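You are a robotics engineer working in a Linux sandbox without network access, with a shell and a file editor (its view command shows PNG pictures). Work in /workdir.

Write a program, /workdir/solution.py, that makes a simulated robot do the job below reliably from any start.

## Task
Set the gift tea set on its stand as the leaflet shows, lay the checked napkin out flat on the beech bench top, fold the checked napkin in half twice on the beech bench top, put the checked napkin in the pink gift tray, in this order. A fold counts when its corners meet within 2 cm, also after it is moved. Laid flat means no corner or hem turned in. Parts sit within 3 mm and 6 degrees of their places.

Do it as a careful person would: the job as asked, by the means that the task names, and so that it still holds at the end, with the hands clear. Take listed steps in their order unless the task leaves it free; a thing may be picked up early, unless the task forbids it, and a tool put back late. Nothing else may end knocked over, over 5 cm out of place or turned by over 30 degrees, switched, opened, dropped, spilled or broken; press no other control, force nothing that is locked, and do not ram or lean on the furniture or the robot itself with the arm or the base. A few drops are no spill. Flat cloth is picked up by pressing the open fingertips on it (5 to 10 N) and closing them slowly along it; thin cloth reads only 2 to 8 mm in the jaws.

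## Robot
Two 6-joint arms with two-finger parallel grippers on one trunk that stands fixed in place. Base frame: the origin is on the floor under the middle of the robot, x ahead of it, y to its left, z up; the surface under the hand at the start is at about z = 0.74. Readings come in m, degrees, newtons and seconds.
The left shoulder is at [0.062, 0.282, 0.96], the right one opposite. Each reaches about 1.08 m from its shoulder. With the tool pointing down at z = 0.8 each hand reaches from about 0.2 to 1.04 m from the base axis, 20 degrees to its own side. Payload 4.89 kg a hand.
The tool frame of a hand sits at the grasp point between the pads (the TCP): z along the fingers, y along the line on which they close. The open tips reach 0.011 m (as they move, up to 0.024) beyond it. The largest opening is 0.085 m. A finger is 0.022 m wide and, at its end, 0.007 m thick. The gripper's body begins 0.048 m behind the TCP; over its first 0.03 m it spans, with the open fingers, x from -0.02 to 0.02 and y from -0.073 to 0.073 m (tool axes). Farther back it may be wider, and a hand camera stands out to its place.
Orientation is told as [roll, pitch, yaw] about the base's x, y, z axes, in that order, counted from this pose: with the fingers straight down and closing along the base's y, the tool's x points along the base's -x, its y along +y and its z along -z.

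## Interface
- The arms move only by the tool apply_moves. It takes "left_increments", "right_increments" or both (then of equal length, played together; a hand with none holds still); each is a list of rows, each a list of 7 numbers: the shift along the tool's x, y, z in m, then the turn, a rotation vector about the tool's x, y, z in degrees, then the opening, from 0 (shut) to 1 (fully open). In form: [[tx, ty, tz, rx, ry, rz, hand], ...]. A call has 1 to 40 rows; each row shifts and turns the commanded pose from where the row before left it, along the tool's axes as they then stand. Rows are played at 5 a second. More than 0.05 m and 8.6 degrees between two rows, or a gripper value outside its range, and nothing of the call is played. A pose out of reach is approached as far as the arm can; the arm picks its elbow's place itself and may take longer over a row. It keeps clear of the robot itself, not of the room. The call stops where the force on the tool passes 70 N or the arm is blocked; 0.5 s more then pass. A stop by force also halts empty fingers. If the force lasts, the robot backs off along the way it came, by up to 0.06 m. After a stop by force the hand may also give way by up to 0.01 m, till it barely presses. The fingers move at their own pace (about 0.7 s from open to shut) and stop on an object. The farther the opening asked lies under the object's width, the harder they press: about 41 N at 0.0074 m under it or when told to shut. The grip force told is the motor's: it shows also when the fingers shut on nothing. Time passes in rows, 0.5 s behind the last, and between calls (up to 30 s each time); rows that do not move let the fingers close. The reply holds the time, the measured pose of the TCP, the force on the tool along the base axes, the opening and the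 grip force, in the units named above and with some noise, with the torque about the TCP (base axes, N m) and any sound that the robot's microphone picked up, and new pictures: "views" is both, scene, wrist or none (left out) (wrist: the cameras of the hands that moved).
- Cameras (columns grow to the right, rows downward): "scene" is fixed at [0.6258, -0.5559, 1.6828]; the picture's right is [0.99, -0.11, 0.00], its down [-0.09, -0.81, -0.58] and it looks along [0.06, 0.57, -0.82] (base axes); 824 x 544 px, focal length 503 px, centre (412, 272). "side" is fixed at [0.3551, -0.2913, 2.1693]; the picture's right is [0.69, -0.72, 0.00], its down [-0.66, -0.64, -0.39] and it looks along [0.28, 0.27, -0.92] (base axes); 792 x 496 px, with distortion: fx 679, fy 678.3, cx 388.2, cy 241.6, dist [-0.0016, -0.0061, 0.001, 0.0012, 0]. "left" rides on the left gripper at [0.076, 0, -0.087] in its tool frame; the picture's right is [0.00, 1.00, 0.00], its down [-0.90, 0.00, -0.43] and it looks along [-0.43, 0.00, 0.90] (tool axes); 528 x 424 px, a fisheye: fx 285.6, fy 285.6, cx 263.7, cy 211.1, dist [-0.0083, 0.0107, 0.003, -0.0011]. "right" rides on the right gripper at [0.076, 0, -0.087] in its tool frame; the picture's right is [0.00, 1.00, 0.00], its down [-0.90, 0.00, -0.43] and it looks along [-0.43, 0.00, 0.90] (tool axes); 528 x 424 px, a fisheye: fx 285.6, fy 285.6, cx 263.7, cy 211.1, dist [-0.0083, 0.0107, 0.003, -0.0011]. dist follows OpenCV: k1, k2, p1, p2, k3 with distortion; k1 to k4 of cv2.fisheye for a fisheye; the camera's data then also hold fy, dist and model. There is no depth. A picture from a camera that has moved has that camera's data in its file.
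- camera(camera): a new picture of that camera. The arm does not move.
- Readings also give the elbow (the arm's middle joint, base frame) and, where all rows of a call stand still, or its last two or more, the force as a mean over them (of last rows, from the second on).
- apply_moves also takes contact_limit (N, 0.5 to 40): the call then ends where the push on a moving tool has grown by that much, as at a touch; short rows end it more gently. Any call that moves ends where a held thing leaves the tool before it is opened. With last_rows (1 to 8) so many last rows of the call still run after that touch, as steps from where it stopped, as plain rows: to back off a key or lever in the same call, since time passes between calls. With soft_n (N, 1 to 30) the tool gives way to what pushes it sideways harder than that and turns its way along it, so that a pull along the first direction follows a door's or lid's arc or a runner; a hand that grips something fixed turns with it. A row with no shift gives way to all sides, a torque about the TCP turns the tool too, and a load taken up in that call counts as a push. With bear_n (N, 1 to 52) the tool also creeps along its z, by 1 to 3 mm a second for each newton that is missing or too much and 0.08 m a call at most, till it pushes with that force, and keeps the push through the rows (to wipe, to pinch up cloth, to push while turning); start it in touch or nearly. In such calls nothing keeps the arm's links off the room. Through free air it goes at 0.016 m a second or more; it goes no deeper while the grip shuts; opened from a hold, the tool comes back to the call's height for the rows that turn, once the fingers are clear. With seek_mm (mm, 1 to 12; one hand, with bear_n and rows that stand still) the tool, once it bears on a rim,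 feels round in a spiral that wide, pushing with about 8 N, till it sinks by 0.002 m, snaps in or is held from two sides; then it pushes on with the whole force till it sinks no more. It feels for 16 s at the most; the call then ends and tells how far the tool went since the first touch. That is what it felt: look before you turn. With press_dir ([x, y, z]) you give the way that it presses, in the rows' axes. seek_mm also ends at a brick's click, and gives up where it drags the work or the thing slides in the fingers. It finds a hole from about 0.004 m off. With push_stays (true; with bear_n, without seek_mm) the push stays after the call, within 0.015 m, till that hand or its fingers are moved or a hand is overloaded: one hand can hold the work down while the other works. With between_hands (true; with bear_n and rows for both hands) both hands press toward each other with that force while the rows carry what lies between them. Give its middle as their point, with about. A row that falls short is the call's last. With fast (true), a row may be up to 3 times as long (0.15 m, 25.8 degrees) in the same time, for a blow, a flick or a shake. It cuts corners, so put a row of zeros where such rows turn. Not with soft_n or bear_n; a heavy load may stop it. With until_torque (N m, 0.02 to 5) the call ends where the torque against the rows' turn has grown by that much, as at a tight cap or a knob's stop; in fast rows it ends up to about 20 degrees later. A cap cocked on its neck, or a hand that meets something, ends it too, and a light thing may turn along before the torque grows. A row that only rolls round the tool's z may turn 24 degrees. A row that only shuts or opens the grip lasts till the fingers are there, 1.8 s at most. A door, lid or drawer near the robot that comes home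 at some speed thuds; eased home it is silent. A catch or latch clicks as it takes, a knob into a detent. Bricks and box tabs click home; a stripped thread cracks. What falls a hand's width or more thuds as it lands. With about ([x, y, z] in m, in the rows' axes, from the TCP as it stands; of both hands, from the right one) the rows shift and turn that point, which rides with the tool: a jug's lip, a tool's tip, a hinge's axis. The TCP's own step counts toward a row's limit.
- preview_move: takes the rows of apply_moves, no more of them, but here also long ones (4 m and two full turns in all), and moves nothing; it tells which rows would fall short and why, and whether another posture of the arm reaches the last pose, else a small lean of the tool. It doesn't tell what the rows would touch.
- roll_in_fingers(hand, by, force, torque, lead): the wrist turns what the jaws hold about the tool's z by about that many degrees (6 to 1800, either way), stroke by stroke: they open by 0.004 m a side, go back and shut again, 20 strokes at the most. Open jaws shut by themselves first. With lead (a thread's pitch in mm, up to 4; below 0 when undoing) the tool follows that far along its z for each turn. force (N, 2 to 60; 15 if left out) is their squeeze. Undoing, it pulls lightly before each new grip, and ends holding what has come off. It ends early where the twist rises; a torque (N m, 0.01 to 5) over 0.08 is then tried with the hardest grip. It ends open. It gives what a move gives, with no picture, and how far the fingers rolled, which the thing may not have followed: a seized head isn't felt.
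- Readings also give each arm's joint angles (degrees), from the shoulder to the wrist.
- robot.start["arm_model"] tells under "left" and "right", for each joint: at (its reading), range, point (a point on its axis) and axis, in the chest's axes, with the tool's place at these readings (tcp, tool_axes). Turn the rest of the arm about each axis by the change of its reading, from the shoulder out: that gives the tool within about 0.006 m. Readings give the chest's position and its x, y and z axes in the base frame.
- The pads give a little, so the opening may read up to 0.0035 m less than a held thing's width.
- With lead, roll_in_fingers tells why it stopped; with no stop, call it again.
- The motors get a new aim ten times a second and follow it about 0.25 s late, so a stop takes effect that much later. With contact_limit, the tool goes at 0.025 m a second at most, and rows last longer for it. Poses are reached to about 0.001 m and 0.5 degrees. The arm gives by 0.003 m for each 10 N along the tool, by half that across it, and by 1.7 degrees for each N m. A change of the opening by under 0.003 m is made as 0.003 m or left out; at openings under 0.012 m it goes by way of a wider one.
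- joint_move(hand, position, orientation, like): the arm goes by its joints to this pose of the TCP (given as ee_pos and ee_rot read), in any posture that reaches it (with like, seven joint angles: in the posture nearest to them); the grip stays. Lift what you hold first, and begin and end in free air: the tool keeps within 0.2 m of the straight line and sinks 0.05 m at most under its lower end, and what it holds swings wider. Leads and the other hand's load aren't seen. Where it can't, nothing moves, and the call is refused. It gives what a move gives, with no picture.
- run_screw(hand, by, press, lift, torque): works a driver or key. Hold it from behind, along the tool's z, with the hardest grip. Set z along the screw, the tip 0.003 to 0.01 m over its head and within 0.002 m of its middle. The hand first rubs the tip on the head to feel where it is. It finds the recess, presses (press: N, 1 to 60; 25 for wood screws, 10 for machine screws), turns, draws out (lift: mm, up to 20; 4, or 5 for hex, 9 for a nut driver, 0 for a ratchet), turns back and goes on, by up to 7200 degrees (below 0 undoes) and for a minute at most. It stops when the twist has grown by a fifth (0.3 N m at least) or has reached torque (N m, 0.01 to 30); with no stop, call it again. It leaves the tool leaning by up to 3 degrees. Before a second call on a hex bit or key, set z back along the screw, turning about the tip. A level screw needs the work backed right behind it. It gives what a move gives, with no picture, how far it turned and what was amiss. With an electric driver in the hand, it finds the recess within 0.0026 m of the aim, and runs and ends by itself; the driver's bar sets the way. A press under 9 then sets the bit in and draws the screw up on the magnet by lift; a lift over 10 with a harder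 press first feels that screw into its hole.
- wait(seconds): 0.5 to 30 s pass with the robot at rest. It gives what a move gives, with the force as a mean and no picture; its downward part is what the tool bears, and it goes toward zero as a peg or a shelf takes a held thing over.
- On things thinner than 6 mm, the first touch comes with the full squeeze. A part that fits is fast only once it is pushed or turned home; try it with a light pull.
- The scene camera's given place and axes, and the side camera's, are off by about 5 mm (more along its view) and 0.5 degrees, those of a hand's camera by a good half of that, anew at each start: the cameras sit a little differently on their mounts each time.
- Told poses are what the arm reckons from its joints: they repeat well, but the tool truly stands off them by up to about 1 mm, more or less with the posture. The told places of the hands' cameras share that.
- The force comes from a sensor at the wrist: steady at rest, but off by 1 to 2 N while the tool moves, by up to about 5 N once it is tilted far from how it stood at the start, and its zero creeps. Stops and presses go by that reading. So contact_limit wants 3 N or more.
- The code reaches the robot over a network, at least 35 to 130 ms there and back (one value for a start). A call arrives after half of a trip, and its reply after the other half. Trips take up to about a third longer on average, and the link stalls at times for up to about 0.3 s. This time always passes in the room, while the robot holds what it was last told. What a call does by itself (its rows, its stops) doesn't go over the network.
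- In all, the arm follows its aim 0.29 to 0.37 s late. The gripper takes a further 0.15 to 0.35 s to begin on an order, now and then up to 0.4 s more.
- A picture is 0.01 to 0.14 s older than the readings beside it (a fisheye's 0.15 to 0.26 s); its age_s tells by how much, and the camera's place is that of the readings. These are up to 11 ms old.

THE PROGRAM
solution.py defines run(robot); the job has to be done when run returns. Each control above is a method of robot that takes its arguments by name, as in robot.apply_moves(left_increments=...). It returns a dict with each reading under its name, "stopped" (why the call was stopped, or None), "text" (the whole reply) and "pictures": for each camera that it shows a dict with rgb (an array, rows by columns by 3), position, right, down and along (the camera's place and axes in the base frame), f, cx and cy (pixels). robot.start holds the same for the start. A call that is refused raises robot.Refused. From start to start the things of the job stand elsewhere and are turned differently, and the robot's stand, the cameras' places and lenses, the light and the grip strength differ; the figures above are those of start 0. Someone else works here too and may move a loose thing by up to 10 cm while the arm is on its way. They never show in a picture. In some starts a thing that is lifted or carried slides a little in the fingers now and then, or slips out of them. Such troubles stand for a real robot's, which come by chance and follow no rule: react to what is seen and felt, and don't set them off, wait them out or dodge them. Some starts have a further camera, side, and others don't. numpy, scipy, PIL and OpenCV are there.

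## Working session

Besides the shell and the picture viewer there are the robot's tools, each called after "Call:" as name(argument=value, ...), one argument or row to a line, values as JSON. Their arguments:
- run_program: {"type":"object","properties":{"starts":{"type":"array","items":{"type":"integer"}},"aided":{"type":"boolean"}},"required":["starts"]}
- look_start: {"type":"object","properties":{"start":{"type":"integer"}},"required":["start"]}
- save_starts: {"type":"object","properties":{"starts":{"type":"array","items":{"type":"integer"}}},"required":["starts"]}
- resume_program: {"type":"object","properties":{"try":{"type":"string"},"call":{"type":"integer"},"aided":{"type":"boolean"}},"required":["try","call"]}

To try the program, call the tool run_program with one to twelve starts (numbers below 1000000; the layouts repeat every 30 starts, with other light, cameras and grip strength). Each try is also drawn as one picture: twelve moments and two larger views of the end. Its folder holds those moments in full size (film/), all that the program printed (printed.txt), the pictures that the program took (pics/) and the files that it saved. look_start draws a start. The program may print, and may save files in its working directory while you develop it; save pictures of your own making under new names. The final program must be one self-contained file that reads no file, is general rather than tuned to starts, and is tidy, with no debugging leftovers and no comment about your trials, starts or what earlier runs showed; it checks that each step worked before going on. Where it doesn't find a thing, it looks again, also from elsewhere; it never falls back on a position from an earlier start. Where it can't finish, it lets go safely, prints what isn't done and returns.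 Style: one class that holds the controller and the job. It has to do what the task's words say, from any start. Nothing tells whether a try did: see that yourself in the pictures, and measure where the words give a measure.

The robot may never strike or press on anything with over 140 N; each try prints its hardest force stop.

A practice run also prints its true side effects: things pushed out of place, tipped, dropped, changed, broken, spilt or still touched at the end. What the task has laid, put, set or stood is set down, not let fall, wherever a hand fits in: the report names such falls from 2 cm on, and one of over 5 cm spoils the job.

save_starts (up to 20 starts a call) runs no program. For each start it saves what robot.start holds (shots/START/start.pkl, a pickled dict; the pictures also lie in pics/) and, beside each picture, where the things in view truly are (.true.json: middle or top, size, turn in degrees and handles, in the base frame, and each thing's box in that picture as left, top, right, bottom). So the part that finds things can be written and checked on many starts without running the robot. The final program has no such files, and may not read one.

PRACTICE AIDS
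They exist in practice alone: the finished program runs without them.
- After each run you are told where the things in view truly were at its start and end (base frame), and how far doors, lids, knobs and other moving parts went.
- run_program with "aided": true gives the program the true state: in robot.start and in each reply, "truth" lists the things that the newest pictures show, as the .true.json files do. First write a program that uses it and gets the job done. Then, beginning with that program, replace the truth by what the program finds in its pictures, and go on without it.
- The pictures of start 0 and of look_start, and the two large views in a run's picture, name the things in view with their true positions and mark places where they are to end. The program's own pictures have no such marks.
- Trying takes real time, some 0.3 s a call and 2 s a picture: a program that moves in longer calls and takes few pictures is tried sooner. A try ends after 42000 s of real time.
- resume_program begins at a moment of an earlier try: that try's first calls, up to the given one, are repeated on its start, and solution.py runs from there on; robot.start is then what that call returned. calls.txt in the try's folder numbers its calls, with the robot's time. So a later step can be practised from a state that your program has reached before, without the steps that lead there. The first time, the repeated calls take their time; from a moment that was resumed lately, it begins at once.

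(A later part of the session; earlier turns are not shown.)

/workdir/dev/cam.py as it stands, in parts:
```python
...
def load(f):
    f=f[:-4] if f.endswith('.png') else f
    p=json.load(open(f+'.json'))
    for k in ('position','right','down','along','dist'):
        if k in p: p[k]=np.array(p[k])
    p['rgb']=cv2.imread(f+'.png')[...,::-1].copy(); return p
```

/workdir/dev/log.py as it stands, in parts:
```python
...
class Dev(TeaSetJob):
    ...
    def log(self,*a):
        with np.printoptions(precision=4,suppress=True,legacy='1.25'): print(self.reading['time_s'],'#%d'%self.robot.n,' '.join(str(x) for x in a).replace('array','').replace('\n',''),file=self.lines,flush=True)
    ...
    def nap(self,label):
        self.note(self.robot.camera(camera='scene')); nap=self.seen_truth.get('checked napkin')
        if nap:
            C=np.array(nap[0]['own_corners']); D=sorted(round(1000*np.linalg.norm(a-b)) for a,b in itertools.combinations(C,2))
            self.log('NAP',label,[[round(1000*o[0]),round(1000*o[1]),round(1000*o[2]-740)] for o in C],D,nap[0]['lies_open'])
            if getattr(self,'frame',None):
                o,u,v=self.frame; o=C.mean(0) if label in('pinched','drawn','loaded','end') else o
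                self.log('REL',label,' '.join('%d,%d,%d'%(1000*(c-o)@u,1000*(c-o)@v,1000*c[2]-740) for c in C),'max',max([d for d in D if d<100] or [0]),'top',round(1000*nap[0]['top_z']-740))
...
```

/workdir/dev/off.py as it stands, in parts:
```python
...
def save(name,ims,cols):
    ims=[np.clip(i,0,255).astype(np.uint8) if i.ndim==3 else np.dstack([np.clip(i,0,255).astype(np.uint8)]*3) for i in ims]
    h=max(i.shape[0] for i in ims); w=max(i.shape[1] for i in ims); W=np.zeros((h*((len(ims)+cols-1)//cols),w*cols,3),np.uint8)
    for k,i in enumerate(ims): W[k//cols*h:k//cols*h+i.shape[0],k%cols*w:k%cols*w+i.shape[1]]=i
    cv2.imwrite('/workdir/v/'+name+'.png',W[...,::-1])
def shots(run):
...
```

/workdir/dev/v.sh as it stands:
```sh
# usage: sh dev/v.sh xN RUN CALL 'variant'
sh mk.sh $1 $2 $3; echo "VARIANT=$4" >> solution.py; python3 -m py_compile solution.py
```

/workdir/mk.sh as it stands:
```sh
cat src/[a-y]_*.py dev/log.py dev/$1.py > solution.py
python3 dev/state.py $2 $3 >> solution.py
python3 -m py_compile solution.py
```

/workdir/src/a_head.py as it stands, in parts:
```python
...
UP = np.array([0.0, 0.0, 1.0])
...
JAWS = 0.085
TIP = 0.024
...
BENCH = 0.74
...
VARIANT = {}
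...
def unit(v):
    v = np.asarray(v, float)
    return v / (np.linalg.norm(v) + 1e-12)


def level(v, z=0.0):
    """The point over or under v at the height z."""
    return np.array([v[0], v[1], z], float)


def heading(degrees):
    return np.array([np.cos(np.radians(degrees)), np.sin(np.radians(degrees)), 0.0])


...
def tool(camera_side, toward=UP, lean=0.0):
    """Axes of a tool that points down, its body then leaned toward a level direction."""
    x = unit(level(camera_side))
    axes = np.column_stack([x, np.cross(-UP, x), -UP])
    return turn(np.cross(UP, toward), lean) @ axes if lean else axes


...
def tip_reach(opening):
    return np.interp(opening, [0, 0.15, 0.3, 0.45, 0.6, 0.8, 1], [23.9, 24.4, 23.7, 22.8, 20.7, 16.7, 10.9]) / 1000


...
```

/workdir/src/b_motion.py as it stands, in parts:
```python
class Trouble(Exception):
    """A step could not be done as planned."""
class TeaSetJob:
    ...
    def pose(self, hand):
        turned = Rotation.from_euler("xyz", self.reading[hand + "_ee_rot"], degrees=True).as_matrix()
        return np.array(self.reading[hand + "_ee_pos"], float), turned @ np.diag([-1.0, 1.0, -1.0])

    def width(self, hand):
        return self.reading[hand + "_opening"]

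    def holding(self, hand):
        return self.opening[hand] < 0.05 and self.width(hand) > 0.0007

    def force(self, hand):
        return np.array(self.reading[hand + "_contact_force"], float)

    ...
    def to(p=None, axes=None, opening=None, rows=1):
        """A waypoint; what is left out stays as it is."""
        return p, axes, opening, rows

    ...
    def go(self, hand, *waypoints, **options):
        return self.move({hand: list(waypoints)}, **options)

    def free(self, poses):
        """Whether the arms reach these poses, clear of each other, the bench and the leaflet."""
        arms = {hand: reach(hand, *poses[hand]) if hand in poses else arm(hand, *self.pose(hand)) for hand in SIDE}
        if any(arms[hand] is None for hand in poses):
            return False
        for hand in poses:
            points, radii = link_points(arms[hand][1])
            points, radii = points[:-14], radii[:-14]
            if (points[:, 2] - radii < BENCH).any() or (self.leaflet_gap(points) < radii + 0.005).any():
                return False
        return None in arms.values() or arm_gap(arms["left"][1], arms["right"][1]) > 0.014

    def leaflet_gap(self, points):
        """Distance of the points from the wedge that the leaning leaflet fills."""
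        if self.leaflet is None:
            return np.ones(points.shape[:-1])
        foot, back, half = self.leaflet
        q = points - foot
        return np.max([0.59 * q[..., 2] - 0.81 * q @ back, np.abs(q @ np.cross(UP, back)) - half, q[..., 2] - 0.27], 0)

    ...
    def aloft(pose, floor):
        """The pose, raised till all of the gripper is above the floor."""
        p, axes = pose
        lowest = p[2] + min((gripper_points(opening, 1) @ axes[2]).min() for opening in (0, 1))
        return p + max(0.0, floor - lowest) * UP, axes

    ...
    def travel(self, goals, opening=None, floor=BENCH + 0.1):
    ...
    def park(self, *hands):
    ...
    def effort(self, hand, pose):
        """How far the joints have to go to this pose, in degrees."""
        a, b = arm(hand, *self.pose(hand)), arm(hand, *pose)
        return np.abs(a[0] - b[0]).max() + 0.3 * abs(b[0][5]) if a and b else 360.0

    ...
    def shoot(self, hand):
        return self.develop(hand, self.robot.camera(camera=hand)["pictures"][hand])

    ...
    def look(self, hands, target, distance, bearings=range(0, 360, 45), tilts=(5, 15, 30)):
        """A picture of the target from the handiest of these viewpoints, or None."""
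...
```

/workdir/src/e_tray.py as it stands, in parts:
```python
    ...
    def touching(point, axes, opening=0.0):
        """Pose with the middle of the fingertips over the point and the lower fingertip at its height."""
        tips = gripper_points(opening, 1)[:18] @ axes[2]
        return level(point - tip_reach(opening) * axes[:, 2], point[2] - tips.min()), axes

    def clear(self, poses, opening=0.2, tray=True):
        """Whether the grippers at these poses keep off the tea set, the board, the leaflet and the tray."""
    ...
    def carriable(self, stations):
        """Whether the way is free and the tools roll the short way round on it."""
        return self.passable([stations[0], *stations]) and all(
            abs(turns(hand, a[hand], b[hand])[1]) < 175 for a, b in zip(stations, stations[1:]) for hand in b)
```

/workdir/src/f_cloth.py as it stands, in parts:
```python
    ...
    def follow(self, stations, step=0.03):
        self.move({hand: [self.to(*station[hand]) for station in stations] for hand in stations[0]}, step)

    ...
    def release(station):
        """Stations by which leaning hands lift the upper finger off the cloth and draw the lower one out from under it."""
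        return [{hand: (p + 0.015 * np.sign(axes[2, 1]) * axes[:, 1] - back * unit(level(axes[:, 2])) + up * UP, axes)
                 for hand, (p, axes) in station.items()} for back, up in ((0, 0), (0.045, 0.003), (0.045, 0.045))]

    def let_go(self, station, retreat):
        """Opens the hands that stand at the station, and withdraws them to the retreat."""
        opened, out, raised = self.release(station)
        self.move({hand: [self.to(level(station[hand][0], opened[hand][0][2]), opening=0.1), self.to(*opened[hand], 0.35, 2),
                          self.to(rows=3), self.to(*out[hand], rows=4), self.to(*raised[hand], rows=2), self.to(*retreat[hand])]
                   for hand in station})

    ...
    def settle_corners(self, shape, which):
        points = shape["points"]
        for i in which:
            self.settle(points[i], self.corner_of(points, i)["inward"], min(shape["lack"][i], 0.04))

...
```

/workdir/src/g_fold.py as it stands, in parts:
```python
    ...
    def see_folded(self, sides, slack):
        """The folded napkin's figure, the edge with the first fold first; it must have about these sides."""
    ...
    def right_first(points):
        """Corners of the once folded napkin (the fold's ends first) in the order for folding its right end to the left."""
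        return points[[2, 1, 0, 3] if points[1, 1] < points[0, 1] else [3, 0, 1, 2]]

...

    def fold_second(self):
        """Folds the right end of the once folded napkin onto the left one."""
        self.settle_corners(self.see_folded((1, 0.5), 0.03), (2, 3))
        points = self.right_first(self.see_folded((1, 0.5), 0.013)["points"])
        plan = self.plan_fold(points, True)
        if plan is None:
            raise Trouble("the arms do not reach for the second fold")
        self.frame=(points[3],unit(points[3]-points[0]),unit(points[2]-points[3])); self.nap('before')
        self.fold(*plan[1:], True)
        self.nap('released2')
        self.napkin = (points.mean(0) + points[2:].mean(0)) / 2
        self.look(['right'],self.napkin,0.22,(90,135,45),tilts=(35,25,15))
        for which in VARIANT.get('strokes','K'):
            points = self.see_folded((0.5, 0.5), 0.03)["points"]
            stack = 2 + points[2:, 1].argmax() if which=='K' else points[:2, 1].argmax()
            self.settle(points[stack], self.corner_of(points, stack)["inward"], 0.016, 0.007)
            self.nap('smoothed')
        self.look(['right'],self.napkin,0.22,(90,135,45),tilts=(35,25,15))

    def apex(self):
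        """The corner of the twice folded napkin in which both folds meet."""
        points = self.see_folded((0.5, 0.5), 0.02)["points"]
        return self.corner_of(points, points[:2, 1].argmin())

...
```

```bash
cd /workdir && ls; ls tries 2>/dev/null | tail -30; cat dev/off.py dev/sim.py dev/t_plan2.py dev/t_z.py dev/t_views.py dev/tl.sh
```

```text
__pycache__
dev
lg.sh
mk.sh
mont.py
pics
runs
shots
solution.py
src
start0
truth.py
v
import pickle,sys,glob,json
src=''.join(open(f).read() for f in sorted(glob.glob('/workdir/src/[a-y]_*.py')))
exec(compile(src,'all','exec'))
class Fake:
    def __init__(s,start): s.start=start
def job(i): return TeaSetJob(Fake(pickle.load(open(f'/workdir/shots/{i}/start.pkl','rb'))))
def save(name,ims,cols):
    ims=[np.clip(i,0,255).astype(np.uint8) if i.ndim==3 else np.dstack([np.clip(i,0,255).astype(np.uint8)]*3) for i in ims]
    h=max(i.shape[0] for i in ims); w=max(i.shape[1] for i in ims); W=np.zeros((h*((len(ims)+cols-1)//cols),w*cols,3),np.uint8)
    for k,i in enumerate(ims): W[k//cols*h:k//cols*h+i.shape[0],k%cols*w:k%cols*w+i.shape[1]]=i
    cv2.imwrite('/workdir/v/'+name+'.png',W[...,::-1])
def shots(run):
    S=pickle.load(open(f'/workdir/runs/{run}/shots.pkl','rb')); j=TeaSetJob(Fake(S[0]['reading'])); out=[]
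    for s in S:
        j.reading=s['reading']; j.mount[s['hand']]=s['mount'] if not isinstance(s['mount'],tuple) else j.mount[s['hand']]; j.balance[s['hand']]=s.get('balance',np.ones(3,np.float32)); raw={**s['raw'],'rgb':cv2.imdecode(s['raw']['rgb'],1)}
        p=j.develop(s['hand'],raw); p.update(tag=s['tag'],truth=s['truth'],by=s.get('by'),reading=s['reading']); p['told']=np.array(raw['position']); out.append(p)
        if len(out)==4 and isinstance(s['mount'],tuple):
            for h in SIDE:
                if [q for q in out if q['hand']==h]: j.calibrate([q for q in out if q['hand']==h])
    return j,out
R21=['021_start%d'%i for i in (0,3,4,7,8,11,19,24,25,22)]
def target(p,D=0.165): t,A=p['tool']; return t+A@(CAMERA+D*np.array([-0.259,0,0.966]))
def crop(p,c,r=50,s=2):
    u,v=project(p,np.array(c,float)); return cv2.resize(cv2.getRectSubPix(p['rgb'],(2*r,2*r),(float(u),float(v))),None,fx=s,fy=s,interpolation=cv2.INTER_CUBIC)
# kinematic dry run: a robot that only moves, and shows the saved pictures of a run
exec(open('dev/off.py').read())
class Dry:
    class Refused(Exception): pass
    def __init__(s,reading): s.start=dict(reading); s.r=dict(reading); s.r['stopped']=None; s.r['text']=''
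    def camera(s,camera): return {'pictures':{camera:None}}
    def apply_moves(s,**k):
        for h in SIDE:
            if h+'_increments' in k:
                p=np.array(s.r[h+'_ee_pos']); A=Rotation.from_euler('xyz',s.r[h+'_ee_rot'],degrees=True).as_matrix()@np.diag([-1.,1,-1])
                for row in k[h+'_increments']:
                    assert np.linalg.norm(row[:3])<=0.05 and np.linalg.norm(row[3:6])<=8.6
                    p=p+A@row[:3]; A=A@Rotation.from_rotvec(row[3:6],degrees=True).as_matrix()
                    if not arm(h,p,A): print('UNREACH',h,p)
                s.r[h+'_ee_pos']=p; s.r[h+'_ee_rot']=Rotation.from_matrix(A@np.diag([-1.,1,-1])).as_euler('xyz',degrees=True); s.r[h+'_opening']=max(0.002,row[6]*0.085)
        return dict(s.r)
exec(open('dev/sim.py').read())
from multiprocessing import Pool
import time
def layout(n):
    run=sorted(glob.glob(f'/workdir/runs/04[1-4]_start{n}'))[-1]
    S=pickle.load(open(run+'/states.pkl','rb')); st=pickle.loads(S[max(S)])
    start=pickle.load(open('/workdir/shots/0/start.pkl','rb'))
    j=TeaSetJob(Dry(start)); j.__dict__.update({k:st[k] for k in ('front','right_edge','leaflet','stand','board','tray','tray_home')})
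    j.log=lambda *a:None; j.nap=lambda *a:None
    j.slide_tray=lambda m,y:setattr(j,'tray',(m,y)); j.make_room(); j.park('left','right'); return j
def f(n):
    j=layout(n); c=np.array([j.front+0.2,j.lane,BENCH]); t=time.time()
    P=np.array([c+0.148*np.array([u,v,0]) for u,v in ((-1,1),(-1,-1),(1,-1),(1,1))]); out=[]
    for e in range(4):
        C=np.roll(P,-e,0); H=np.vstack([(C[:2]+C[:1:-1])/2,C[2:]]); a=j.plan_first_fold(C); b=j.plan_second_fold(H)
        out.append('%s %4s/%-4s'%('NRFL'[e],round(a[0]) if a else '-',round(b[0]) if b else '-'))
    return '%2d front %.2f lane %.2f  %s  %.0fs'%(n,j.front,j.lane,' '.join(out),time.time()-t)
if __name__=='__main__':
  with Pool(2) as pool:
    for l in pool.imap(f,range(30)): print(l)
# close looks of the second fold: usage t_z.py SIZE RUN...
exec(open('/workdir/dev/off.py').read())
ims=[]; N=int(sys.argv[1])
for run in sys.argv[2:]:
  for d in sorted(glob.glob(f'/workdir/runs/{run}*')):
    r=d.split('/')[-1]; j,P=shots(r)
    for p in [p for p in P if p['by'][:3]==['fold','fold_second','main']][:1]+[p for p in P if p['by'][:2]==['look','fold_second']][-2:]:
        n=p['truth'].get('checked napkin'); c=np.array(n[0]['centre']); size=0.125
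        if p['by'][0]=='fold': c=p['tool'][0]+0.02*p['tool'][1][:,2]; size=0.045
        u,v=project(p,c); R=int(size/np.linalg.norm(c-p['position'])*285)
        im=cv2.getRectSubPix(p['rgb'].astype(np.float32),(2*R,2*R),(float(u),float(v))); im=cv2.resize(im*210/np.percentile(im,95),(N,N),interpolation=cv2.INTER_CUBIC)
        cv2.putText(im,r.replace('start',''),(3,15),0,0.5,(255,255,255)); ims.append(im)
save('sc',ims,max(1,1520//N))
# plan views of chosen shots with true corners: usage t_views.py RUN k k k ...   (RUN may recur)
exec(open('/workdir/dev/off.py').read())
ims=[]
for a in sys.argv[1:]:
    if '_' in a: run=a; j,P=shots(run); j.front=0.2; j.right_edge=-1; continue
    p=P[int(a)]; n=p['truth']['checked napkin'][0]; C=np.array(n['own_corners']); c=(C.max(0)+C.min(0)+2*np.array(n['centre']))/4; h=0.22; cell=0.0012
    im,_,_=j.plan_view([p],c-h,c+h,cell,BENCH+0.002); im=np.ascontiguousarray(np.clip(im[::-1,::-1]*190/np.percentile(im,90),0,255).astype(np.uint8))
    px=lambda o:(int((c[1]+h-o[1])/cell),int((c[0]+h-o[0])/cell))
    for k,o in enumerate(C): cv2.circle(im,px(o),4,[(255,0,0),(255,255,0),(0,255,0),(255,0,255)][k],1 if o[2]<0.744 else -1)
    cv2.putText(im,run[-7:]+' '+a,(3,15),0,0.5,(255,255,255)); ims.append(im)
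save('sc',ims,4)
# usage: sh dev/tl.sh RUN_startN [grep]  -> tea log without shots
grep -v " shot " /workdir/runs/$1/log.txt | grep -E "${2:-.}" | sed -E 's/  +/ /g; s/\[ /[/g; s/ \]/]/g; s/np.float(32|64)//g' | cut -d' ' -f2- | cut -c1-${3:-210}
```

```bash
cd /workdir && ls shots/0 shots/0/pics; python3 - <<'E'
import json,glob
for f in sorted(glob.glob('shots/0/pics/*scene*.true.json')):
    T=json.load(open(f))
    T=T if isinstance(T,list) else T.get('things',T)
    for t in T: print({k:v for k,v in t.items() if k not in ('box',)})
E
```

```text
shots/0:
pics
start.pkl

shots/0/pics:
000_left.json
000_left.png
000_left.true.json
000_right.json
000_right.png
000_right.true.json
000_scene.json
000_scene.png
000_scene.true.json
000_side.json
000_side.png
000_side.true.json
{'name': 'tea set stand', 'centre': [0.565, 0.295, 0.747], 'size': [0.2, 0.116, 0.014], 'yaw': -86.0, 'tilt': 0, 'foot_top_z': [0.74, 0.754]}
{'name': 'gift teapot', 'centre': [0.808, 0.175, 0.757], 'size': [0.069, 0.037, 0.047], 'yaw': 9.0, 'tilt': 93, 'foot_top_z': [0.73, 0.783]}
{'name': 'coiled teapot lid', 'centre': [0.752, 0.293, 0.759], 'size': [0.023, 0.023, 0.026], 'yaw': -90.0, 'tilt': 0, 'foot_top_z': [0.746, 0.772]}
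{'name': 'gift teacup', 'centre': [0.757, 0.474, 0.756], 'size': [0.033, 0.03, 0.023], 'yaw': 49.0, 'tilt': 42, 'foot_top_z': [0.733, 0.779]}
{'name': 'gift teacup', 'centre': [0.673, 0.411, 0.764], 'size': [0.033, 0.03, 0.023], 'yaw': -32.0, 'tilt': 0, 'foot_top_z': [0.753, 0.776]}
{'name': 'gift teacup', 'centre': [0.68, 0.241, 0.764], 'size': [0.033, 0.03, 0.023], 'yaw': -102.0, 'tilt': 0, 'foot_top_z': [0.753, 0.776]}
{'name': 'gift teacup', 'centre': [0.789, 0.416, 0.764], 'size': [0.033, 0.03, 0.023], 'yaw': 83.0, 'tilt': 0, 'foot_top_z': [0.753, 0.776]}
{'name': 'checked napkin', 'centre': [0.654, 0.094, 0.761], 'corners': [[0.559, 0.181, 0.741], [0.596, 0.009, 0.741], [0.765, 0.105, 0.741], [0.734, 0.197, 0.753]], 'top_z': 0.804, 'own_corners': [[0.59, 0.073, 0.74], [0.684, 0.013, 0.745], [0.765, 0.105, 0.741], [0.559, 0.181, 0.741]], 'lies_open': 0.34}
{'name': 'beech bench top', 'top': [0.83, 0.245, 0.74], 'size': [1.25, 0.78], 'yaw': -90.0}
{'name': 'tray', 'top': [0.625, -0.258, 0.744], 'size': [0.212, 0.212], 'yaw': -87.0}
{'name': 'pink gift tray', 'centre': [0.625, -0.258, 0.751], 'size': [0.22, 0.22, 0.022], 'yaw': -87.0, 'tilt': 0, 'foot_top_z': [0.74, 0.762]}
{'name': 'board of tea things', 'centre': [0.72, 0.345, 0.746], 'size': [0.23, 0.14, 0.013], 'yaw': -90.0, 'tilt': 0, 'foot_top_z': [0.74, 0.753]}
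```

```bash
cd /workdir && cat > dev/t_edge.py <<'E'
import pickle,glob,json,numpy as np
for n in range(30):
    runs=sorted(glob.glob(f'/workdir/runs/04[1-4]_start{n}'))
    S=pickle.load(open(runs[-1]+'/states.pkl','rb')); st=pickle.loads(S[max(S)])
    fs=glob.glob(f'/workdir/shots/{n}/pics/*scene*.true.json')
    if not fs: continue
    T=json.load(open(fs[0])); b=[t for t in T if t['name']=='beech bench top'][0]; tr=[t for t in T if t['name']=='pink gift tray'][0]
    print(n,b['top'],b['size'],b['yaw'],'edge true %.3f est %.3f  front %.3f est %.3f'%(b['top'][1]-b['size'][0]/2,st['right_edge']-0.009,b['top'][0]-b['size'][1]/2,st['front']-0.009),'tray',tr['centre'][:2],tr['yaw'])
E
python3 dev/t_edge.py
```

```text
Traceback (most recent call last):
  File "/workdir/dev/t_edge.py", line 7, in <module>
    T=json.load(open(fs[0])); b=[t for t in T if t['name']=='beech bench top'][0]; tr=[t for t in T if t['name']=='pink gift tray'][0]
                                                 ~^^^^^^^^
TypeError: string indices must be integers, not 'str'
```

```bash
cd /workdir && sed -i "s/T=json.load(open(fs\[0\]));/T=json.load(open(fs[0])); T=T if isinstance(T,list) else T['things'];/" dev/t_edge.py && python3 dev/t_edge.py
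```

```text
0 [0.83, 0.245, 0.74] [1.25, 0.78] -90.0 edge true -0.380 est -0.389  front 0.440 est 0.432 tray [0.625, -0.258] -87.0
1 [0.83, 0.145, 0.74] [1.25, 0.78] -90.0 edge true -0.480 est -0.491  front 0.440 est 0.432 tray [0.632, -0.305] -58.0
2 [0.68, 0.145, 0.74] [1.25, 0.78] -90.0 edge true -0.480 est -0.488  front 0.290 est 0.282 tray [0.445, -0.334] -85.0
3 [0.73, 0.195, 0.74] [1.25, 0.78] -90.0 edge true -0.430 est -0.437  front 0.340 est 0.330 tray [0.536, -0.187] -66.0
4 [0.78, 0.245, 0.74] [1.25, 0.78] -90.0 edge true -0.380 est -0.389  front 0.390 est 0.381 tray [0.562, -0.121] -101.0
5 [0.83, 0.195, 0.74] [1.25, 0.78] -90.0 edge true -0.430 est -0.491  front 0.440 est 0.366 tray [0.643, -0.186] -101.0
6 [0.73, 0.195, 0.74] [1.25, 0.78] -90.0 edge true -0.430 est -0.437  front 0.340 est 0.330 tray [0.484, -0.244] -76.0
7 [0.83, 0.295, 0.74] [1.25, 0.78] -90.0 edge true -0.330 est -0.338  front 0.440 est 0.432 tray [0.655, -0.167] -84.0
8 [0.78, 0.245, 0.74] [1.25, 0.78] -90.0 edge true -0.380 est -0.389  front 0.390 est 0.381 tray [0.541, -0.208] -109.0
9 [0.73, 0.095, 0.74] [1.25, 0.78] -90.0 edge true -0.530 est -0.539  front 0.340 est 0.330 tray [0.523, -0.307] -82.0
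10 [0.73, 0.145, 0.74] [1.25, 0.78] -90.0 edge true -0.480 est -0.491  front 0.340 est 0.327 tray [0.493, -0.258] -90.0
11 [0.83, 0.245, 0.74] [1.25, 0.78] -90.0 edge true -0.380 est -0.389  front 0.440 est 0.429 tray [0.624, -0.191] -121.0
12 [0.83, 0.145, 0.74] [1.25, 0.78] -90.0 edge true -0.480 est -0.491  front 0.440 est 0.432 tray [0.601, -0.352] -88.0
13 [0.83, 0.195, 0.74] [1.25, 0.78] -90.0 edge true -0.430 est -0.443  front 0.440 est 0.429 tray [0.587, -0.202] -95.0
14 [0.73, 0.245, 0.74] [1.25, 0.78] -90.0 edge true -0.380 est -0.389  front 0.340 est 0.330 tray [0.541, -0.222] -89.0
15 [0.73, 0.145, 0.74] [1.25, 0.78] -90.0 edge true -0.480 est -0.491  front 0.340 est 0.330 tray [0.552, -0.304] -98.0
16 [0.68, 0.245, 0.74] [1.25, 0.78] -90.0 edge true -0.380 est -0.392  front 0.290 est 0.282 tray [0.458, -0.135] -114.0
17 [0.83, 0.295, 0.74] [1.25, 0.78] -90.0 edge true -0.330 est -0.341  front 0.440 est 0.429 tray [0.594, -0.17] -84.0
18 [0.78, 0.145, 0.74] [1.25, 0.78] -90.0 edge true -0.480 est -0.488  front 0.390 est 0.381 tray [0.563, -0.322] -87.0
19 [0.68, 0.095, 0.74] [1.25, 0.78] -90.0 edge true -0.530 est -0.542  front 0.290 est 0.279 tray [0.482, -0.384] -82.0
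20 [0.73, 0.145, 0.74] [1.25, 0.78] -90.0 edge true -0.480 est -0.491  front 0.340 est 0.333 tray [0.558, -0.318] -87.0
21 [0.83, 0.195, 0.74] [1.25, 0.78] -90.0 edge true -0.430 est -0.440  front 0.440 est 0.429 tray [0.613, -0.266] -109.0
22 [0.68, 0.095, 0.74] [1.25, 0.78] -90.0 edge true -0.530 est -0.539  front 0.290 est 0.279 tray [0.445, -0.364] -109.0
23 [0.78, 0.095, 0.74] [1.25, 0.78] -90.0 edge true -0.530 est -0.536  front 0.390 est 0.381 tray [0.623, -0.31] -92.0
24 [0.83, 0.245, 0.74] [1.25, 0.78] -90.0 edge true -0.380 est -0.392  front 0.440 est 0.429 tray [0.621, -0.122] -100.0
25 [0.78, 0.295, 0.74] [1.25, 0.78] -90.0 edge true -0.330 est -0.341  front 0.390 est 0.378 tray [0.589, -0.106] -98.0
26 [0.78, 0.145, 0.74] [1.25, 0.78] -90.0 edge true -0.480 est -0.485  front 0.390 est 0.381 tray [0.557, -0.307] -69.0
27 [0.68, 0.145, 0.74] [1.25, 0.78] -90.0 edge true -0.480 est -0.491  front 0.290 est 0.282 tray [0.428, -0.291] -84.0
28 [0.73, 0.095, 0.74] [1.25, 0.78] -90.0 edge true -0.530 est -0.536  front 0.340 est 0.330 tray [0.522, -0.372] -102.0
29 [0.73, 0.195, 0.74] [1.25, 0.78] -90.0 edge true -0.430 est -0.440  front 0.340 est 0.330 tray [0.495, -0.209] -88.0
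```

```bash
cd /workdir && python3 - <<'E'
import pickle,glob
for d in sorted(glob.glob('runs/06[01]_start*'))+sorted(glob.glob('runs/0*_start5')):
    try: S=pickle.load(open(d+'/states.pkl','rb')); st=pickle.loads(S[max(S)])
    except Exception as e: continue
    if st.get('front'): print(d,round(st['front']-0.009,3),round(st['right_edge']-0.009,3))
E
cat runs/046_start19/calls.txt | sed -n 90,100p; grep -n "#9[0-9]" runs/046_start19/log.txt | cut -c1-220
```

```text
runs/060_start19 0.278 -0.541
runs/061_start0 0.428 -0.388
runs/061_start12 0.428 -0.487
runs/061_start13 0.428 -0.439
runs/061_start15 0.329 -0.487
runs/061_start2 0.281 -0.487
runs/061_start21 0.428 -0.439
runs/061_start22 0.278 -0.538
runs/061_start24 0.428 -0.388
runs/061_start28 0.329 -0.535
runs/061_start5 0.428 -0.439
runs/061_start7 0.428 -0.337
runs/061_start8 0.38 -0.388
runs/043_start5 0.366 -0.491
runs/045_start5 0.279 -0.443
runs/046_start5 0.428 -0.439
runs/061_start5 0.428 -0.439
90 203.1 s apply_moves
91 204.6 s apply_moves
92 209.1 s apply_moves
93 211.8 s apply_moves
94 214.6 s apply_moves
95 216.1 s apply_moves
96 216.2 s camera
97 220.1 s apply_moves
98 223.2 s apply_moves
99 223.3 s camera
100 228.8 s apply_moves
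39:216.1 #96 NAP settled [[626, -30, 1], [633, -311, 2], [632, -311, 1], [626, -32, 1]] [1, 2, 279, 279, 281, 281] 0.51
40:223.2 #99 shot 16 right look/see_napkin/see_folded ([[626, -30, 1], [633, -311, 2], [632, -311, 1], [626, -32, 1]], 0.51)
41:223.2 #99 folded (([0.2969, 0.1452, 0.294 , 0.1496]), ([0.0039, 0.0022, 0.01  , 0.0107]), 0.0023)
```

```bash
cd /workdir && cp -r src src_061 && python3 - <<'E'
import re
p='src/b_motion.py'; s=open(p).read()
s=s.replace('''            if (points[:, 2] - radii < BENCH).any() or (self.leaflet_gap(points) < radii + 0.005).any():
''','''            over_bench = points[:, 1] + radii + 0.03 > (self.right_edge or -1)
            if (points[:, 2] - radii < BENCH)[over_bench].any() or (self.leaflet_gap(points) < radii + 0.005).any():
''')
open(p,'w').write(s)
p='src/g_fold.py'; s=open(p).read()
a=s.index('    def fold_second(self):'); b=s.index('    def apex(self):')
s=s[:a]+'''    def shove(self, point, direction, goal, goal_direction):
        """Presses the open fingertips on the folded napkin and slides it along the bench with them."""
        ways = []
        for side, lean in itertools.product((1, -1), (0, 15, -15)):
            start, end = (self.touching(level(p, BENCH + 0.007), tool(side * d, d, lean), 1.0) for p, d in ((point, direction), (goal, goal_direction)))
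            stations = [{"right": pose} for pose in (self.aloft(start, BENCH + 0.05), start, end, self.aloft(end, BENCH + 0.05))]
            if self.carriable(stations) and self.clear(stations[1], 1.0) and self.clear(stations[2], 1.0):
                ways.append((self.effort("right", start) + 10 * abs(lean), stations))
        if not ways:
            raise Trouble("the arm does not reach to slide the napkin")
        above, start, end, _ = (station["right"] for station in min(ways, key=lambda way: way[0])[1])
        self.travel({"right": above}, 1.0, BENCH + 0.05)
        self.go("right", self.to(*start, rows=3))
        self.go("right", self.to(rows=6), self.to(*end), self.to(rows=2), step=0.012, degrees=2, bear_n=VARIANT.get('push',4))
        self.log('shoved',self.force('right'),self.pose('right')[0]-end[0])
        self.go("right", self.to(self.pose("right")[0] + 0.05 * UP, rows=4))
        self.napkin = self.napkin + level(goal - point)

    def turning_over(self, grip, landing, along):
        """Stations by which the right hand takes the overhanging end by its faces and carries it over; or None."""
        V=VARIANT
        for (lean, final), side in itertools.product(itertools.product((V.get('lean',72), 62), (V.get('final',50), 40, 30)), (1, -1)):
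            def station(point, pitch):
                axes = tool(side * np.cross(UP, along), along, pitch)
                return {"right": (point - TIP * axes[:, 2], axes)}

            start = station(grip, -lean)
            stations = [station(grip - 0.06 * along + 0.12 * UP, -lean), station(grip - 0.06 * along + 0.015 * UP, -lean), start]
            for t in np.radians(np.linspace(0, 180, 13)[1:]):
                point = grip + (landing - grip) * (1 - np.cos(t)) / 2 + V.get('high',0.36) * np.linalg.norm(landing - grip) * np.sin(t) * UP
                stations.append(station(point, np.interp(t, V.get('when',(0.3,2.7)), (-lean, final))))
            if self.carriable(stations + self.release(stations[-1]) + stations[-5:-4]) and all(map(self.clear, [stations[-1], *self.release(stations[-1])])):
                self.log('turning',lean,final,side)
                return stations
        return None

    def fold_second(self):
        """Slides the right end of the once folded napkin over the bench's edge, takes it there and folds it onto the left end."""
        V=VARIANT
        if V.get('settle',1): self.settle_corners(self.see_folded((1, 0.5), 0.03), (2, 3))
        points = self.right_first(self.see_folded((1, 0.5), 0.013)["points"])
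        end, along = points[:2].mean(0), points[2:].mean(0) - points[:2].mean(0)
        length, along, edge = np.linalg.norm(along), unit(along), self.right_edge - 0.011
        self.park("left")
        self.shove(end + 0.065 * along, along, np.array([self.napkin[0], edge + 0.065 - V.get('over',0.03), BENCH]), heading(90))
        points = self.right_first(self.see_folded((0.86, 0.5), 0.025)["points"])
        self.frame=(points[3],unit(points[3]-points[0]),unit(points[2]-points[3])); self.nap('before')
        along = unit(points[2:].sum(0) - points[:2].sum(0))
        far_end = points[3] + V.get('share',0.4) * (points[2] - points[3])
        on_bench = (far_end[1] - edge + 0.004) / along[1]
        depth = length - on_bench
        self.log('depth',depth,length,along)
        stations = self.turning_over(level(far_end - on_bench * along, BENCH + 0.002), level(far_end - depth * along, BENCH + V.get('land',0.013)), along)
        if stations is None:
            raise Trouble("the arm does not reach for the second fold")
        self.travel(stations[0], 0.8)
        self.follow(stations[1:3], 0.015)
        if V.get('pics'): self.shoot('right')
        self.go("right", self.to(opening=0, rows=6), self.to(rows=3))
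        self.log('edge grip',self.width('right'),self.force('right'))
        if V.get('pics'): self.shoot('right')
        if not self.holding("right"):
            raise Trouble("the napkin's end was missed")
        if V.get('pics'):
            for k in range(3,len(stations),3): self.follow(stations[k:k+3], 0.02); self.nap('arc'); self.shoot('right')
        else:
            self.follow(stations[3:], 0.02); self.nap('arc')
        self.let_go(stations[-1], stations[-5])
        self.nap('released2')
        self.napkin = (points.mean(0) + points[2:].mean(0)) / 2
        self.look(['right'],self.napkin,0.22,(90,135,45),tilts=(35,25,15))

'''+s[b:]
open(p,'w').write(s)
E
sh dev/v.sh m8 046_start19 96 "dict(spine=180,steps=['fold_second'],pics=1,settle=0)"
```

```text
(no output)
```

Call:
resume_program(
  try="046_start19",
  call=96,
  aided=true,
)

```text
start 19: the program ran to its end; ended at 267 s after 31 calls; force stops 0; side effects: ts tray was pushed out of place; picture: runs/062_start19/film.png
truly, at the start (base frame, m): tea set stand middle [0.37, 0.16, 0.747], turned -87.0 degrees; gift teapot middle [0.672, 0.07, 0.756], turned 71.0 degrees; coiled teapot lid middle [0.602, 0.143, 0.759], turned -90.0 degrees; gift teacup middle [0.601, 0.212, 0.764], turned -160.0 degrees; gift teacup middle [0.533, 0.206, 0.764], turned -1.0 degrees; gift teacup middle [0.651, 0.316, 0.758], turned -141.0 degrees; gift teacup middle [0.534, 0.142, 0.764], turned -44.0 degrees; checked napkin middle [0.527, -0.059, 0.76], its own corners [[0.471, -0.066, 0.741], [0.57, -0.075, 0.741], [0.639, -0.041, 0.741], [0.446, 0.038, 0.741]], 28% lying open; beech bench top top [0.68, 0.095, 0.74], turned -90.0 degrees; tray top [0.482, -0.384, 0.744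], turned -82.0 degrees; board of tea things middle [0.57, 0.195, 0.746], turned -90.0 degrees; tea set leaflet middle [0.872, 0.0, 0.873], turned -104.0 degrees; pink gift tray middle [0.482, -0.384, 0.751], turned -82.0 degrees
truly, at the end (base frame, m): tea set stand middle [0.37, 0.16, 0.747], turned -87.0 degrees; gift teapot middle [0.673, 0.072, 0.756], turned 81.0 degrees; coiled teapot lid middle [0.602, 0.143, 0.759], turned -90.0 degrees; gift teacup middle [0.601, 0.212, 0.764], turned -160.0 degrees; gift teacup middle [0.533, 0.206, 0.764], turned -1.0 degrees; gift teacup middle [0.651, 0.316, 0.758], turned -141.0 degrees; gift teacup middle [0.534, 0.142, 0.764], turned -44.0 degrees; checked napkin middle [0.575, -0.373, 0.745], its own corners [[0.629, -0.281, 0.742], [0.629, -0.292, 0.755], [0.679, -0.471, 0.741], [0.629, -0.283, 0.741]], 36% lying open; beech bench top top [0.68, 0.095, 0.74], turned -90.0 degrees; tray top [0.853, -0.393, 0.744], turned -90.0 degrees; pink gift tray middle [0.853, -0.393, 0.751], turned -90.0 degrees; board of tea things middle [0.57, 0.195, 0.746], turned -90.0 degrees
```

```bash
cd /workdir && cut -c1-220 runs/062_start19/log.txt; cat > dev/t_raw.py <<'E'
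# raw hand pictures: usage t_raw.py RUN cols scale k k k
exec(open('/workdir/dev/off.py').read())
j,P=shots(sys.argv[1]); s=float(sys.argv[3])
save('sc',[cv2.resize(P[int(k)]['rgb']*210/np.percentile(P[int(k)]['rgb'],95),None,fx=s,fy=s) for k in sys.argv[4:]],int(sys.argv[2]))
E
python3 dev/t_raw.py 062_start19 3 0.95 1 2 3 4 5 6 7 8
```

```text
223.4 #99 shot 0 right look/see_napkin/see_folded ([[626, -30, 1], [633, -311, 2], [632, -311, 1], [626, -32, 1]], 0.51)
223.4 #99 folded (([0.2973, 0.1447, 0.2938, 0.15  ]), ([0.0041, 0.002 , 0.0099, 0.0108]), 0.0019)
234.6 #102 shoved [-0.5  0.5  3.3] [-0.0007 -0.0003 -0.0053]
239.0 #105 shot 1 right look/see_napkin/see_folded ([[628, -281, 1], [625, -555, -21], [626, -551, -23], [629, -283, 1]], 0.48)
239.0 #105 folded (([0.2557, 0.1473, 0.2546, 0.1489]), ([0.0026, 0.0023, 0.0005, 0.0109]), 0.0017)
239.0 #106 NAP before [[628, -281, 1], [625, -555, -21], [626, -551, -23], [629, -283, 1]] [2, 5, 269, 271, 273, 275] 0.48
239.0 #106 REL before -4,8,1 -278,9,-21 -274,8,-23 -6,7,1 max 5 top 9
239.0 #106 depth 0.024334267377399355 0.2955268111957913 [0.0063 1.     0.    ]
239.0 #106 turning 72 50 1
247.1 #109 shot 2 right fold_second/main/run ([[628, -281, 1], [625, -555, -21], [626, -551, -23], [629, -283, 1]], 0.48)
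251.2 #110 edge grip 0.0016 [ 1.1 -1.3  0.2]
251.2 #111 shot 3 right fold_second/main/run ([[628, -281, 1], [618, -558, -7], [626, -553, -21], [629, -283, 1]], 0.48)
253.2 #113 NAP arc [[628, -281, 1], [609, -536, 59], [629, -551, -23], [629, -283, 1]] [2, 86, 260, 262, 269, 271] 0.47
253.2 #113 REL arc -4,8,1 -260,26,59 -274,5,-23 -6,7,1 max 86 top 76
253.2 #114 shot 4 right fold_second/main/run ([[628, -281, 1], [609, -536, 59], [629, -551, -23], [629, -283, 1]], 0.47)
255.3 #116 NAP arc [[628, -281, 1], [608, -448, 105], [627, -564, -11], [629, -283, 1]] [2, 165, 196, 198, 281, 283] 0.43
255.3 #116 REL arc -4,8,1 -172,27,105 -287,7,-11 -6,7,1 max 2 top 108
255.3 #117 shot 5 right fold_second/main/run ([[628, -281, 1], [608, -449, 104], [627, -564, -11], [629, -283, 1]], 0.43)
257.4 #119 NAP arc [[629, -281, 1], [600, -356, 93], [666, -504, 1], [629, -283, 1]] [2, 121, 122, 186, 224, 226] 0.37
257.4 #119 REL arc -4,7,1 -80,36,93 -227,-30,1 -6,7,1 max 2 top 93
257.4 #120 shot 6 right fold_second/main/run ([[629, -281, 1], [600, -356, 93], [666, -504, 1], [629, -283, 1]], 0.37)
259.6 #122 NAP arc [[629, -281, 1], [617, -301, 33], [679, -471, 1], [629, -283, 1]] [2, 39, 40, 184, 195, 196] 0.36
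259.6 #122 REL arc -4,7,1 -24,19,33 -194,-43,1 -6,7,1 max 40 top 33
259.6 #123 shot 7 right fold_second/main/run ([[629, -281, 1], [617, -301, 33], [679, -471, 1], [629, -283, 1]], 0.36)
263.7 #125 NAP released2 [[629, -281, 2], [629, -292, 15], [679, -471, 1], [629, -283, 1]] [2, 17, 17, 186, 195, 196] 0.36
263.7 #125 REL released2 -4,7,2 -15,7,15 -194,-43,1 -6,7,1 max 17 top 29
266.7 #127 shot 8 right look/fold_second/main ([[629, -281, 2], [629, -292, 15], [679, -471, 1], [629, -283, 1]], 0.36)
```

View /workdir/v/sc.png

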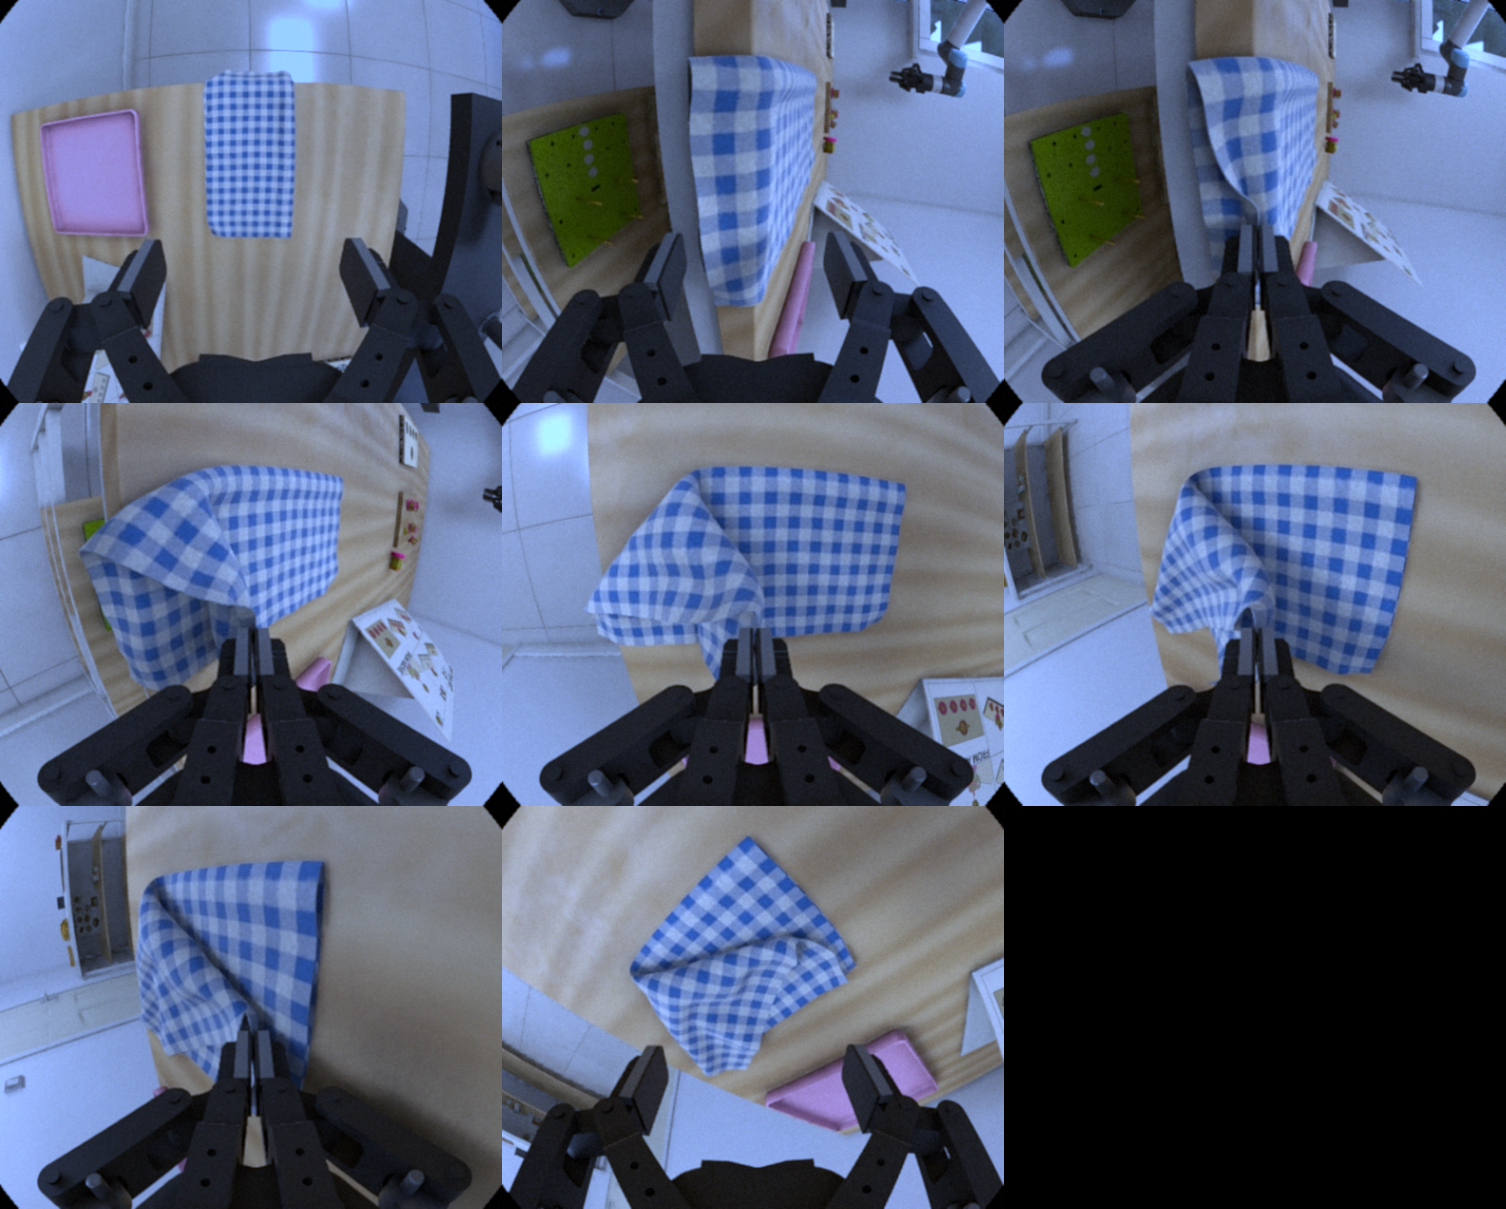

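```bash
cd /workdir && python3 - <<'E'
p='src/g_fold.py'; s=open(p).read()
s=s.replace('''            def station(point, pitch):
                axes = tool(side * np.cross(UP, along), along, pitch)
                return {"right": (point - TIP * axes[:, 2], axes)}

            start = station(grip, -lean)
            stations = [station(grip - 0.06 * along + 0.12 * UP, -lean), station(grip - 0.06 * along + 0.015 * UP, -lean), start]
''','''            def station(point, pitch, opening=0.0):
                axes = tool(side * np.cross(UP, along), along, pitch)
                return {"right": (point - tip_reach(opening) * axes[:, 2] + opening * JAWS / 2 * np.sign(axes[2, 1]) * axes[:, 1], axes)}

            stations = [station(grip - out * along + z * UP, -lean, opening) for out, z, opening in
                        ((0.06, 0.1, 0.8), (0.06, -0.042, 0.8), (0, -0.042, 0.8), (0, -0.002, 0.4), (0, 0, 0))]
''')
s=s.replace('''        self.follow(stations[1:3], 0.015)
        if V.get('pics'): self.shoot('right')
        self.go("right", self.to(opening=0, rows=6), self.to(rows=3))
''','''        self.follow(stations[1:3], 0.015)
        if V.get('pics'): self.shoot('right')
        self.go("right", self.to(stations[2]["right"][0] + 0.03 * UP, rows=4), self.to(*stations[3]["right"], 0.4, 4))
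        if V.get('pics'): self.shoot('right')
        self.go("right", self.to(*stations[4]["right"], 0, 4), self.to(rows=3))
''')
s=s.replace("range(3,len(stations),3)","range(5,len(stations),3)").replace("self.follow(stations[3:], 0.02); self.nap","self.follow(stations[5:], 0.02); self.nap")
open(p,'w').write(s)
E
sh dev/v.sh m8 046_start19 96 "dict(spine=180,steps=['fold_second'],pics=1,settle=0,share=0.45,high=0.42)"
```

```text
(no output)
```

Call:
resume_program(
  try="046_start19",
  call=96,
  aided=true,
)

```text
start 19: the program ran to its end; ended at 268 s after 33 calls; force stops 0; side effects: ts tray was pushed out of place; picture: runs/063_start19/film.png
truly, at the start (base frame, m): tea set stand middle [0.37, 0.16, 0.747], turned -87.0 degrees; gift teapot middle [0.672, 0.07, 0.756], turned 71.0 degrees; coiled teapot lid middle [0.602, 0.143, 0.759], turned -90.0 degrees; gift teacup middle [0.601, 0.212, 0.764], turned -160.0 degrees; gift teacup middle [0.533, 0.206, 0.764], turned -1.0 degrees; gift teacup middle [0.651, 0.316, 0.758], turned -141.0 degrees; gift teacup middle [0.534, 0.142, 0.764], turned -44.0 degrees; checked napkin middle [0.527, -0.059, 0.76], its own corners [[0.471, -0.066, 0.741], [0.57, -0.075, 0.741], [0.639, -0.041, 0.741], [0.446, 0.038, 0.741]], 28% lying open; beech bench top top [0.68, 0.095, 0.74], turned -90.0 degrees; tray top [0.482, -0.384, 0.744], turned -82.0 degrees; board of tea things middle [0.57, 0.195, 0.746], turned -90.0 degrees; tea set leaflet middle [0.872, 0.0, 0.873], turned -104.0 degrees; pink gift tray middle [0.482, -0.384, 0.751], turned -82.0 degrees
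truly, at the end (base frame, m): tea set stand middle [0.37, 0.16, 0.747], turned -87.0 degrees; gift teapot middle [0.673, 0.072, 0.756], turned 81.0 degrees; coiled teapot lid middle [0.602, 0.143, 0.759], turned -90.0 degrees; gift teacup middle [0.601, 0.212, 0.764], turned -160.0 degrees; gift teacup middle [0.533, 0.206, 0.764], turned -1.0 degrees; gift teacup middle [0.534, 0.142, 0.764], turned -44.0 degrees; checked napkin middle [0.565, -0.335, 0.744], its own corners [[0.631, -0.274, 0.742], [0.627, -0.264, 0.743], [0.629, -0.267, 0.747], [0.631, -0.275, 0.741]], 27% lying open; beech bench top top [0.68, 0.095, 0.74], turned -90.0 degrees; tray top [0.853, -0.393, 0.744], turned -90.0 degrees; pink gift tray middle [0.853, -0.393, 0.751], turned -90.0 degrees; board of tea things middle [0.57, 0.195, 0.746], turned -90.0 degrees
```

```bash
cd /workdir && grep -E "REL|grip|depth|Trace" runs/063_start19/log.txt | cut -c1-220;  python3 dev/t_raw.py 063_start19 4 0.72 2 3 4 5 6 7 8 9
```

```text
238.8 #106 REL before -5,7,2 -288,8,-5 -286,8,-7 -6,7,1 max 3 top 11
238.8 #106 depth 0.016794035795341 0.2953901502526206 [-0.0016  1.     -0.    ]
252.0 #112 edge grip 0.002 [ 1.  -1.   0.7]
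254.1 #115 REL arc -5,7,2 -262,23,73 -268,28,62 -6,7,1 max 13 top 95
256.2 #118 REL arc -5,7,2 -158,10,125 -161,9,125 -6,7,1 max 3 top 135
258.5 #121 REL arc -5,7,2 -27,17,84 -28,16,85 -6,7,1 max 87 top 105
260.6 #124 REL arc -5,6,3 3,13,9 0,8,11 -6,6,1 max 15 top 25
264.8 #127 REL released2 -5,5,2 4,9,3 1,7,7 -6,5,1 max 12 top 17
```

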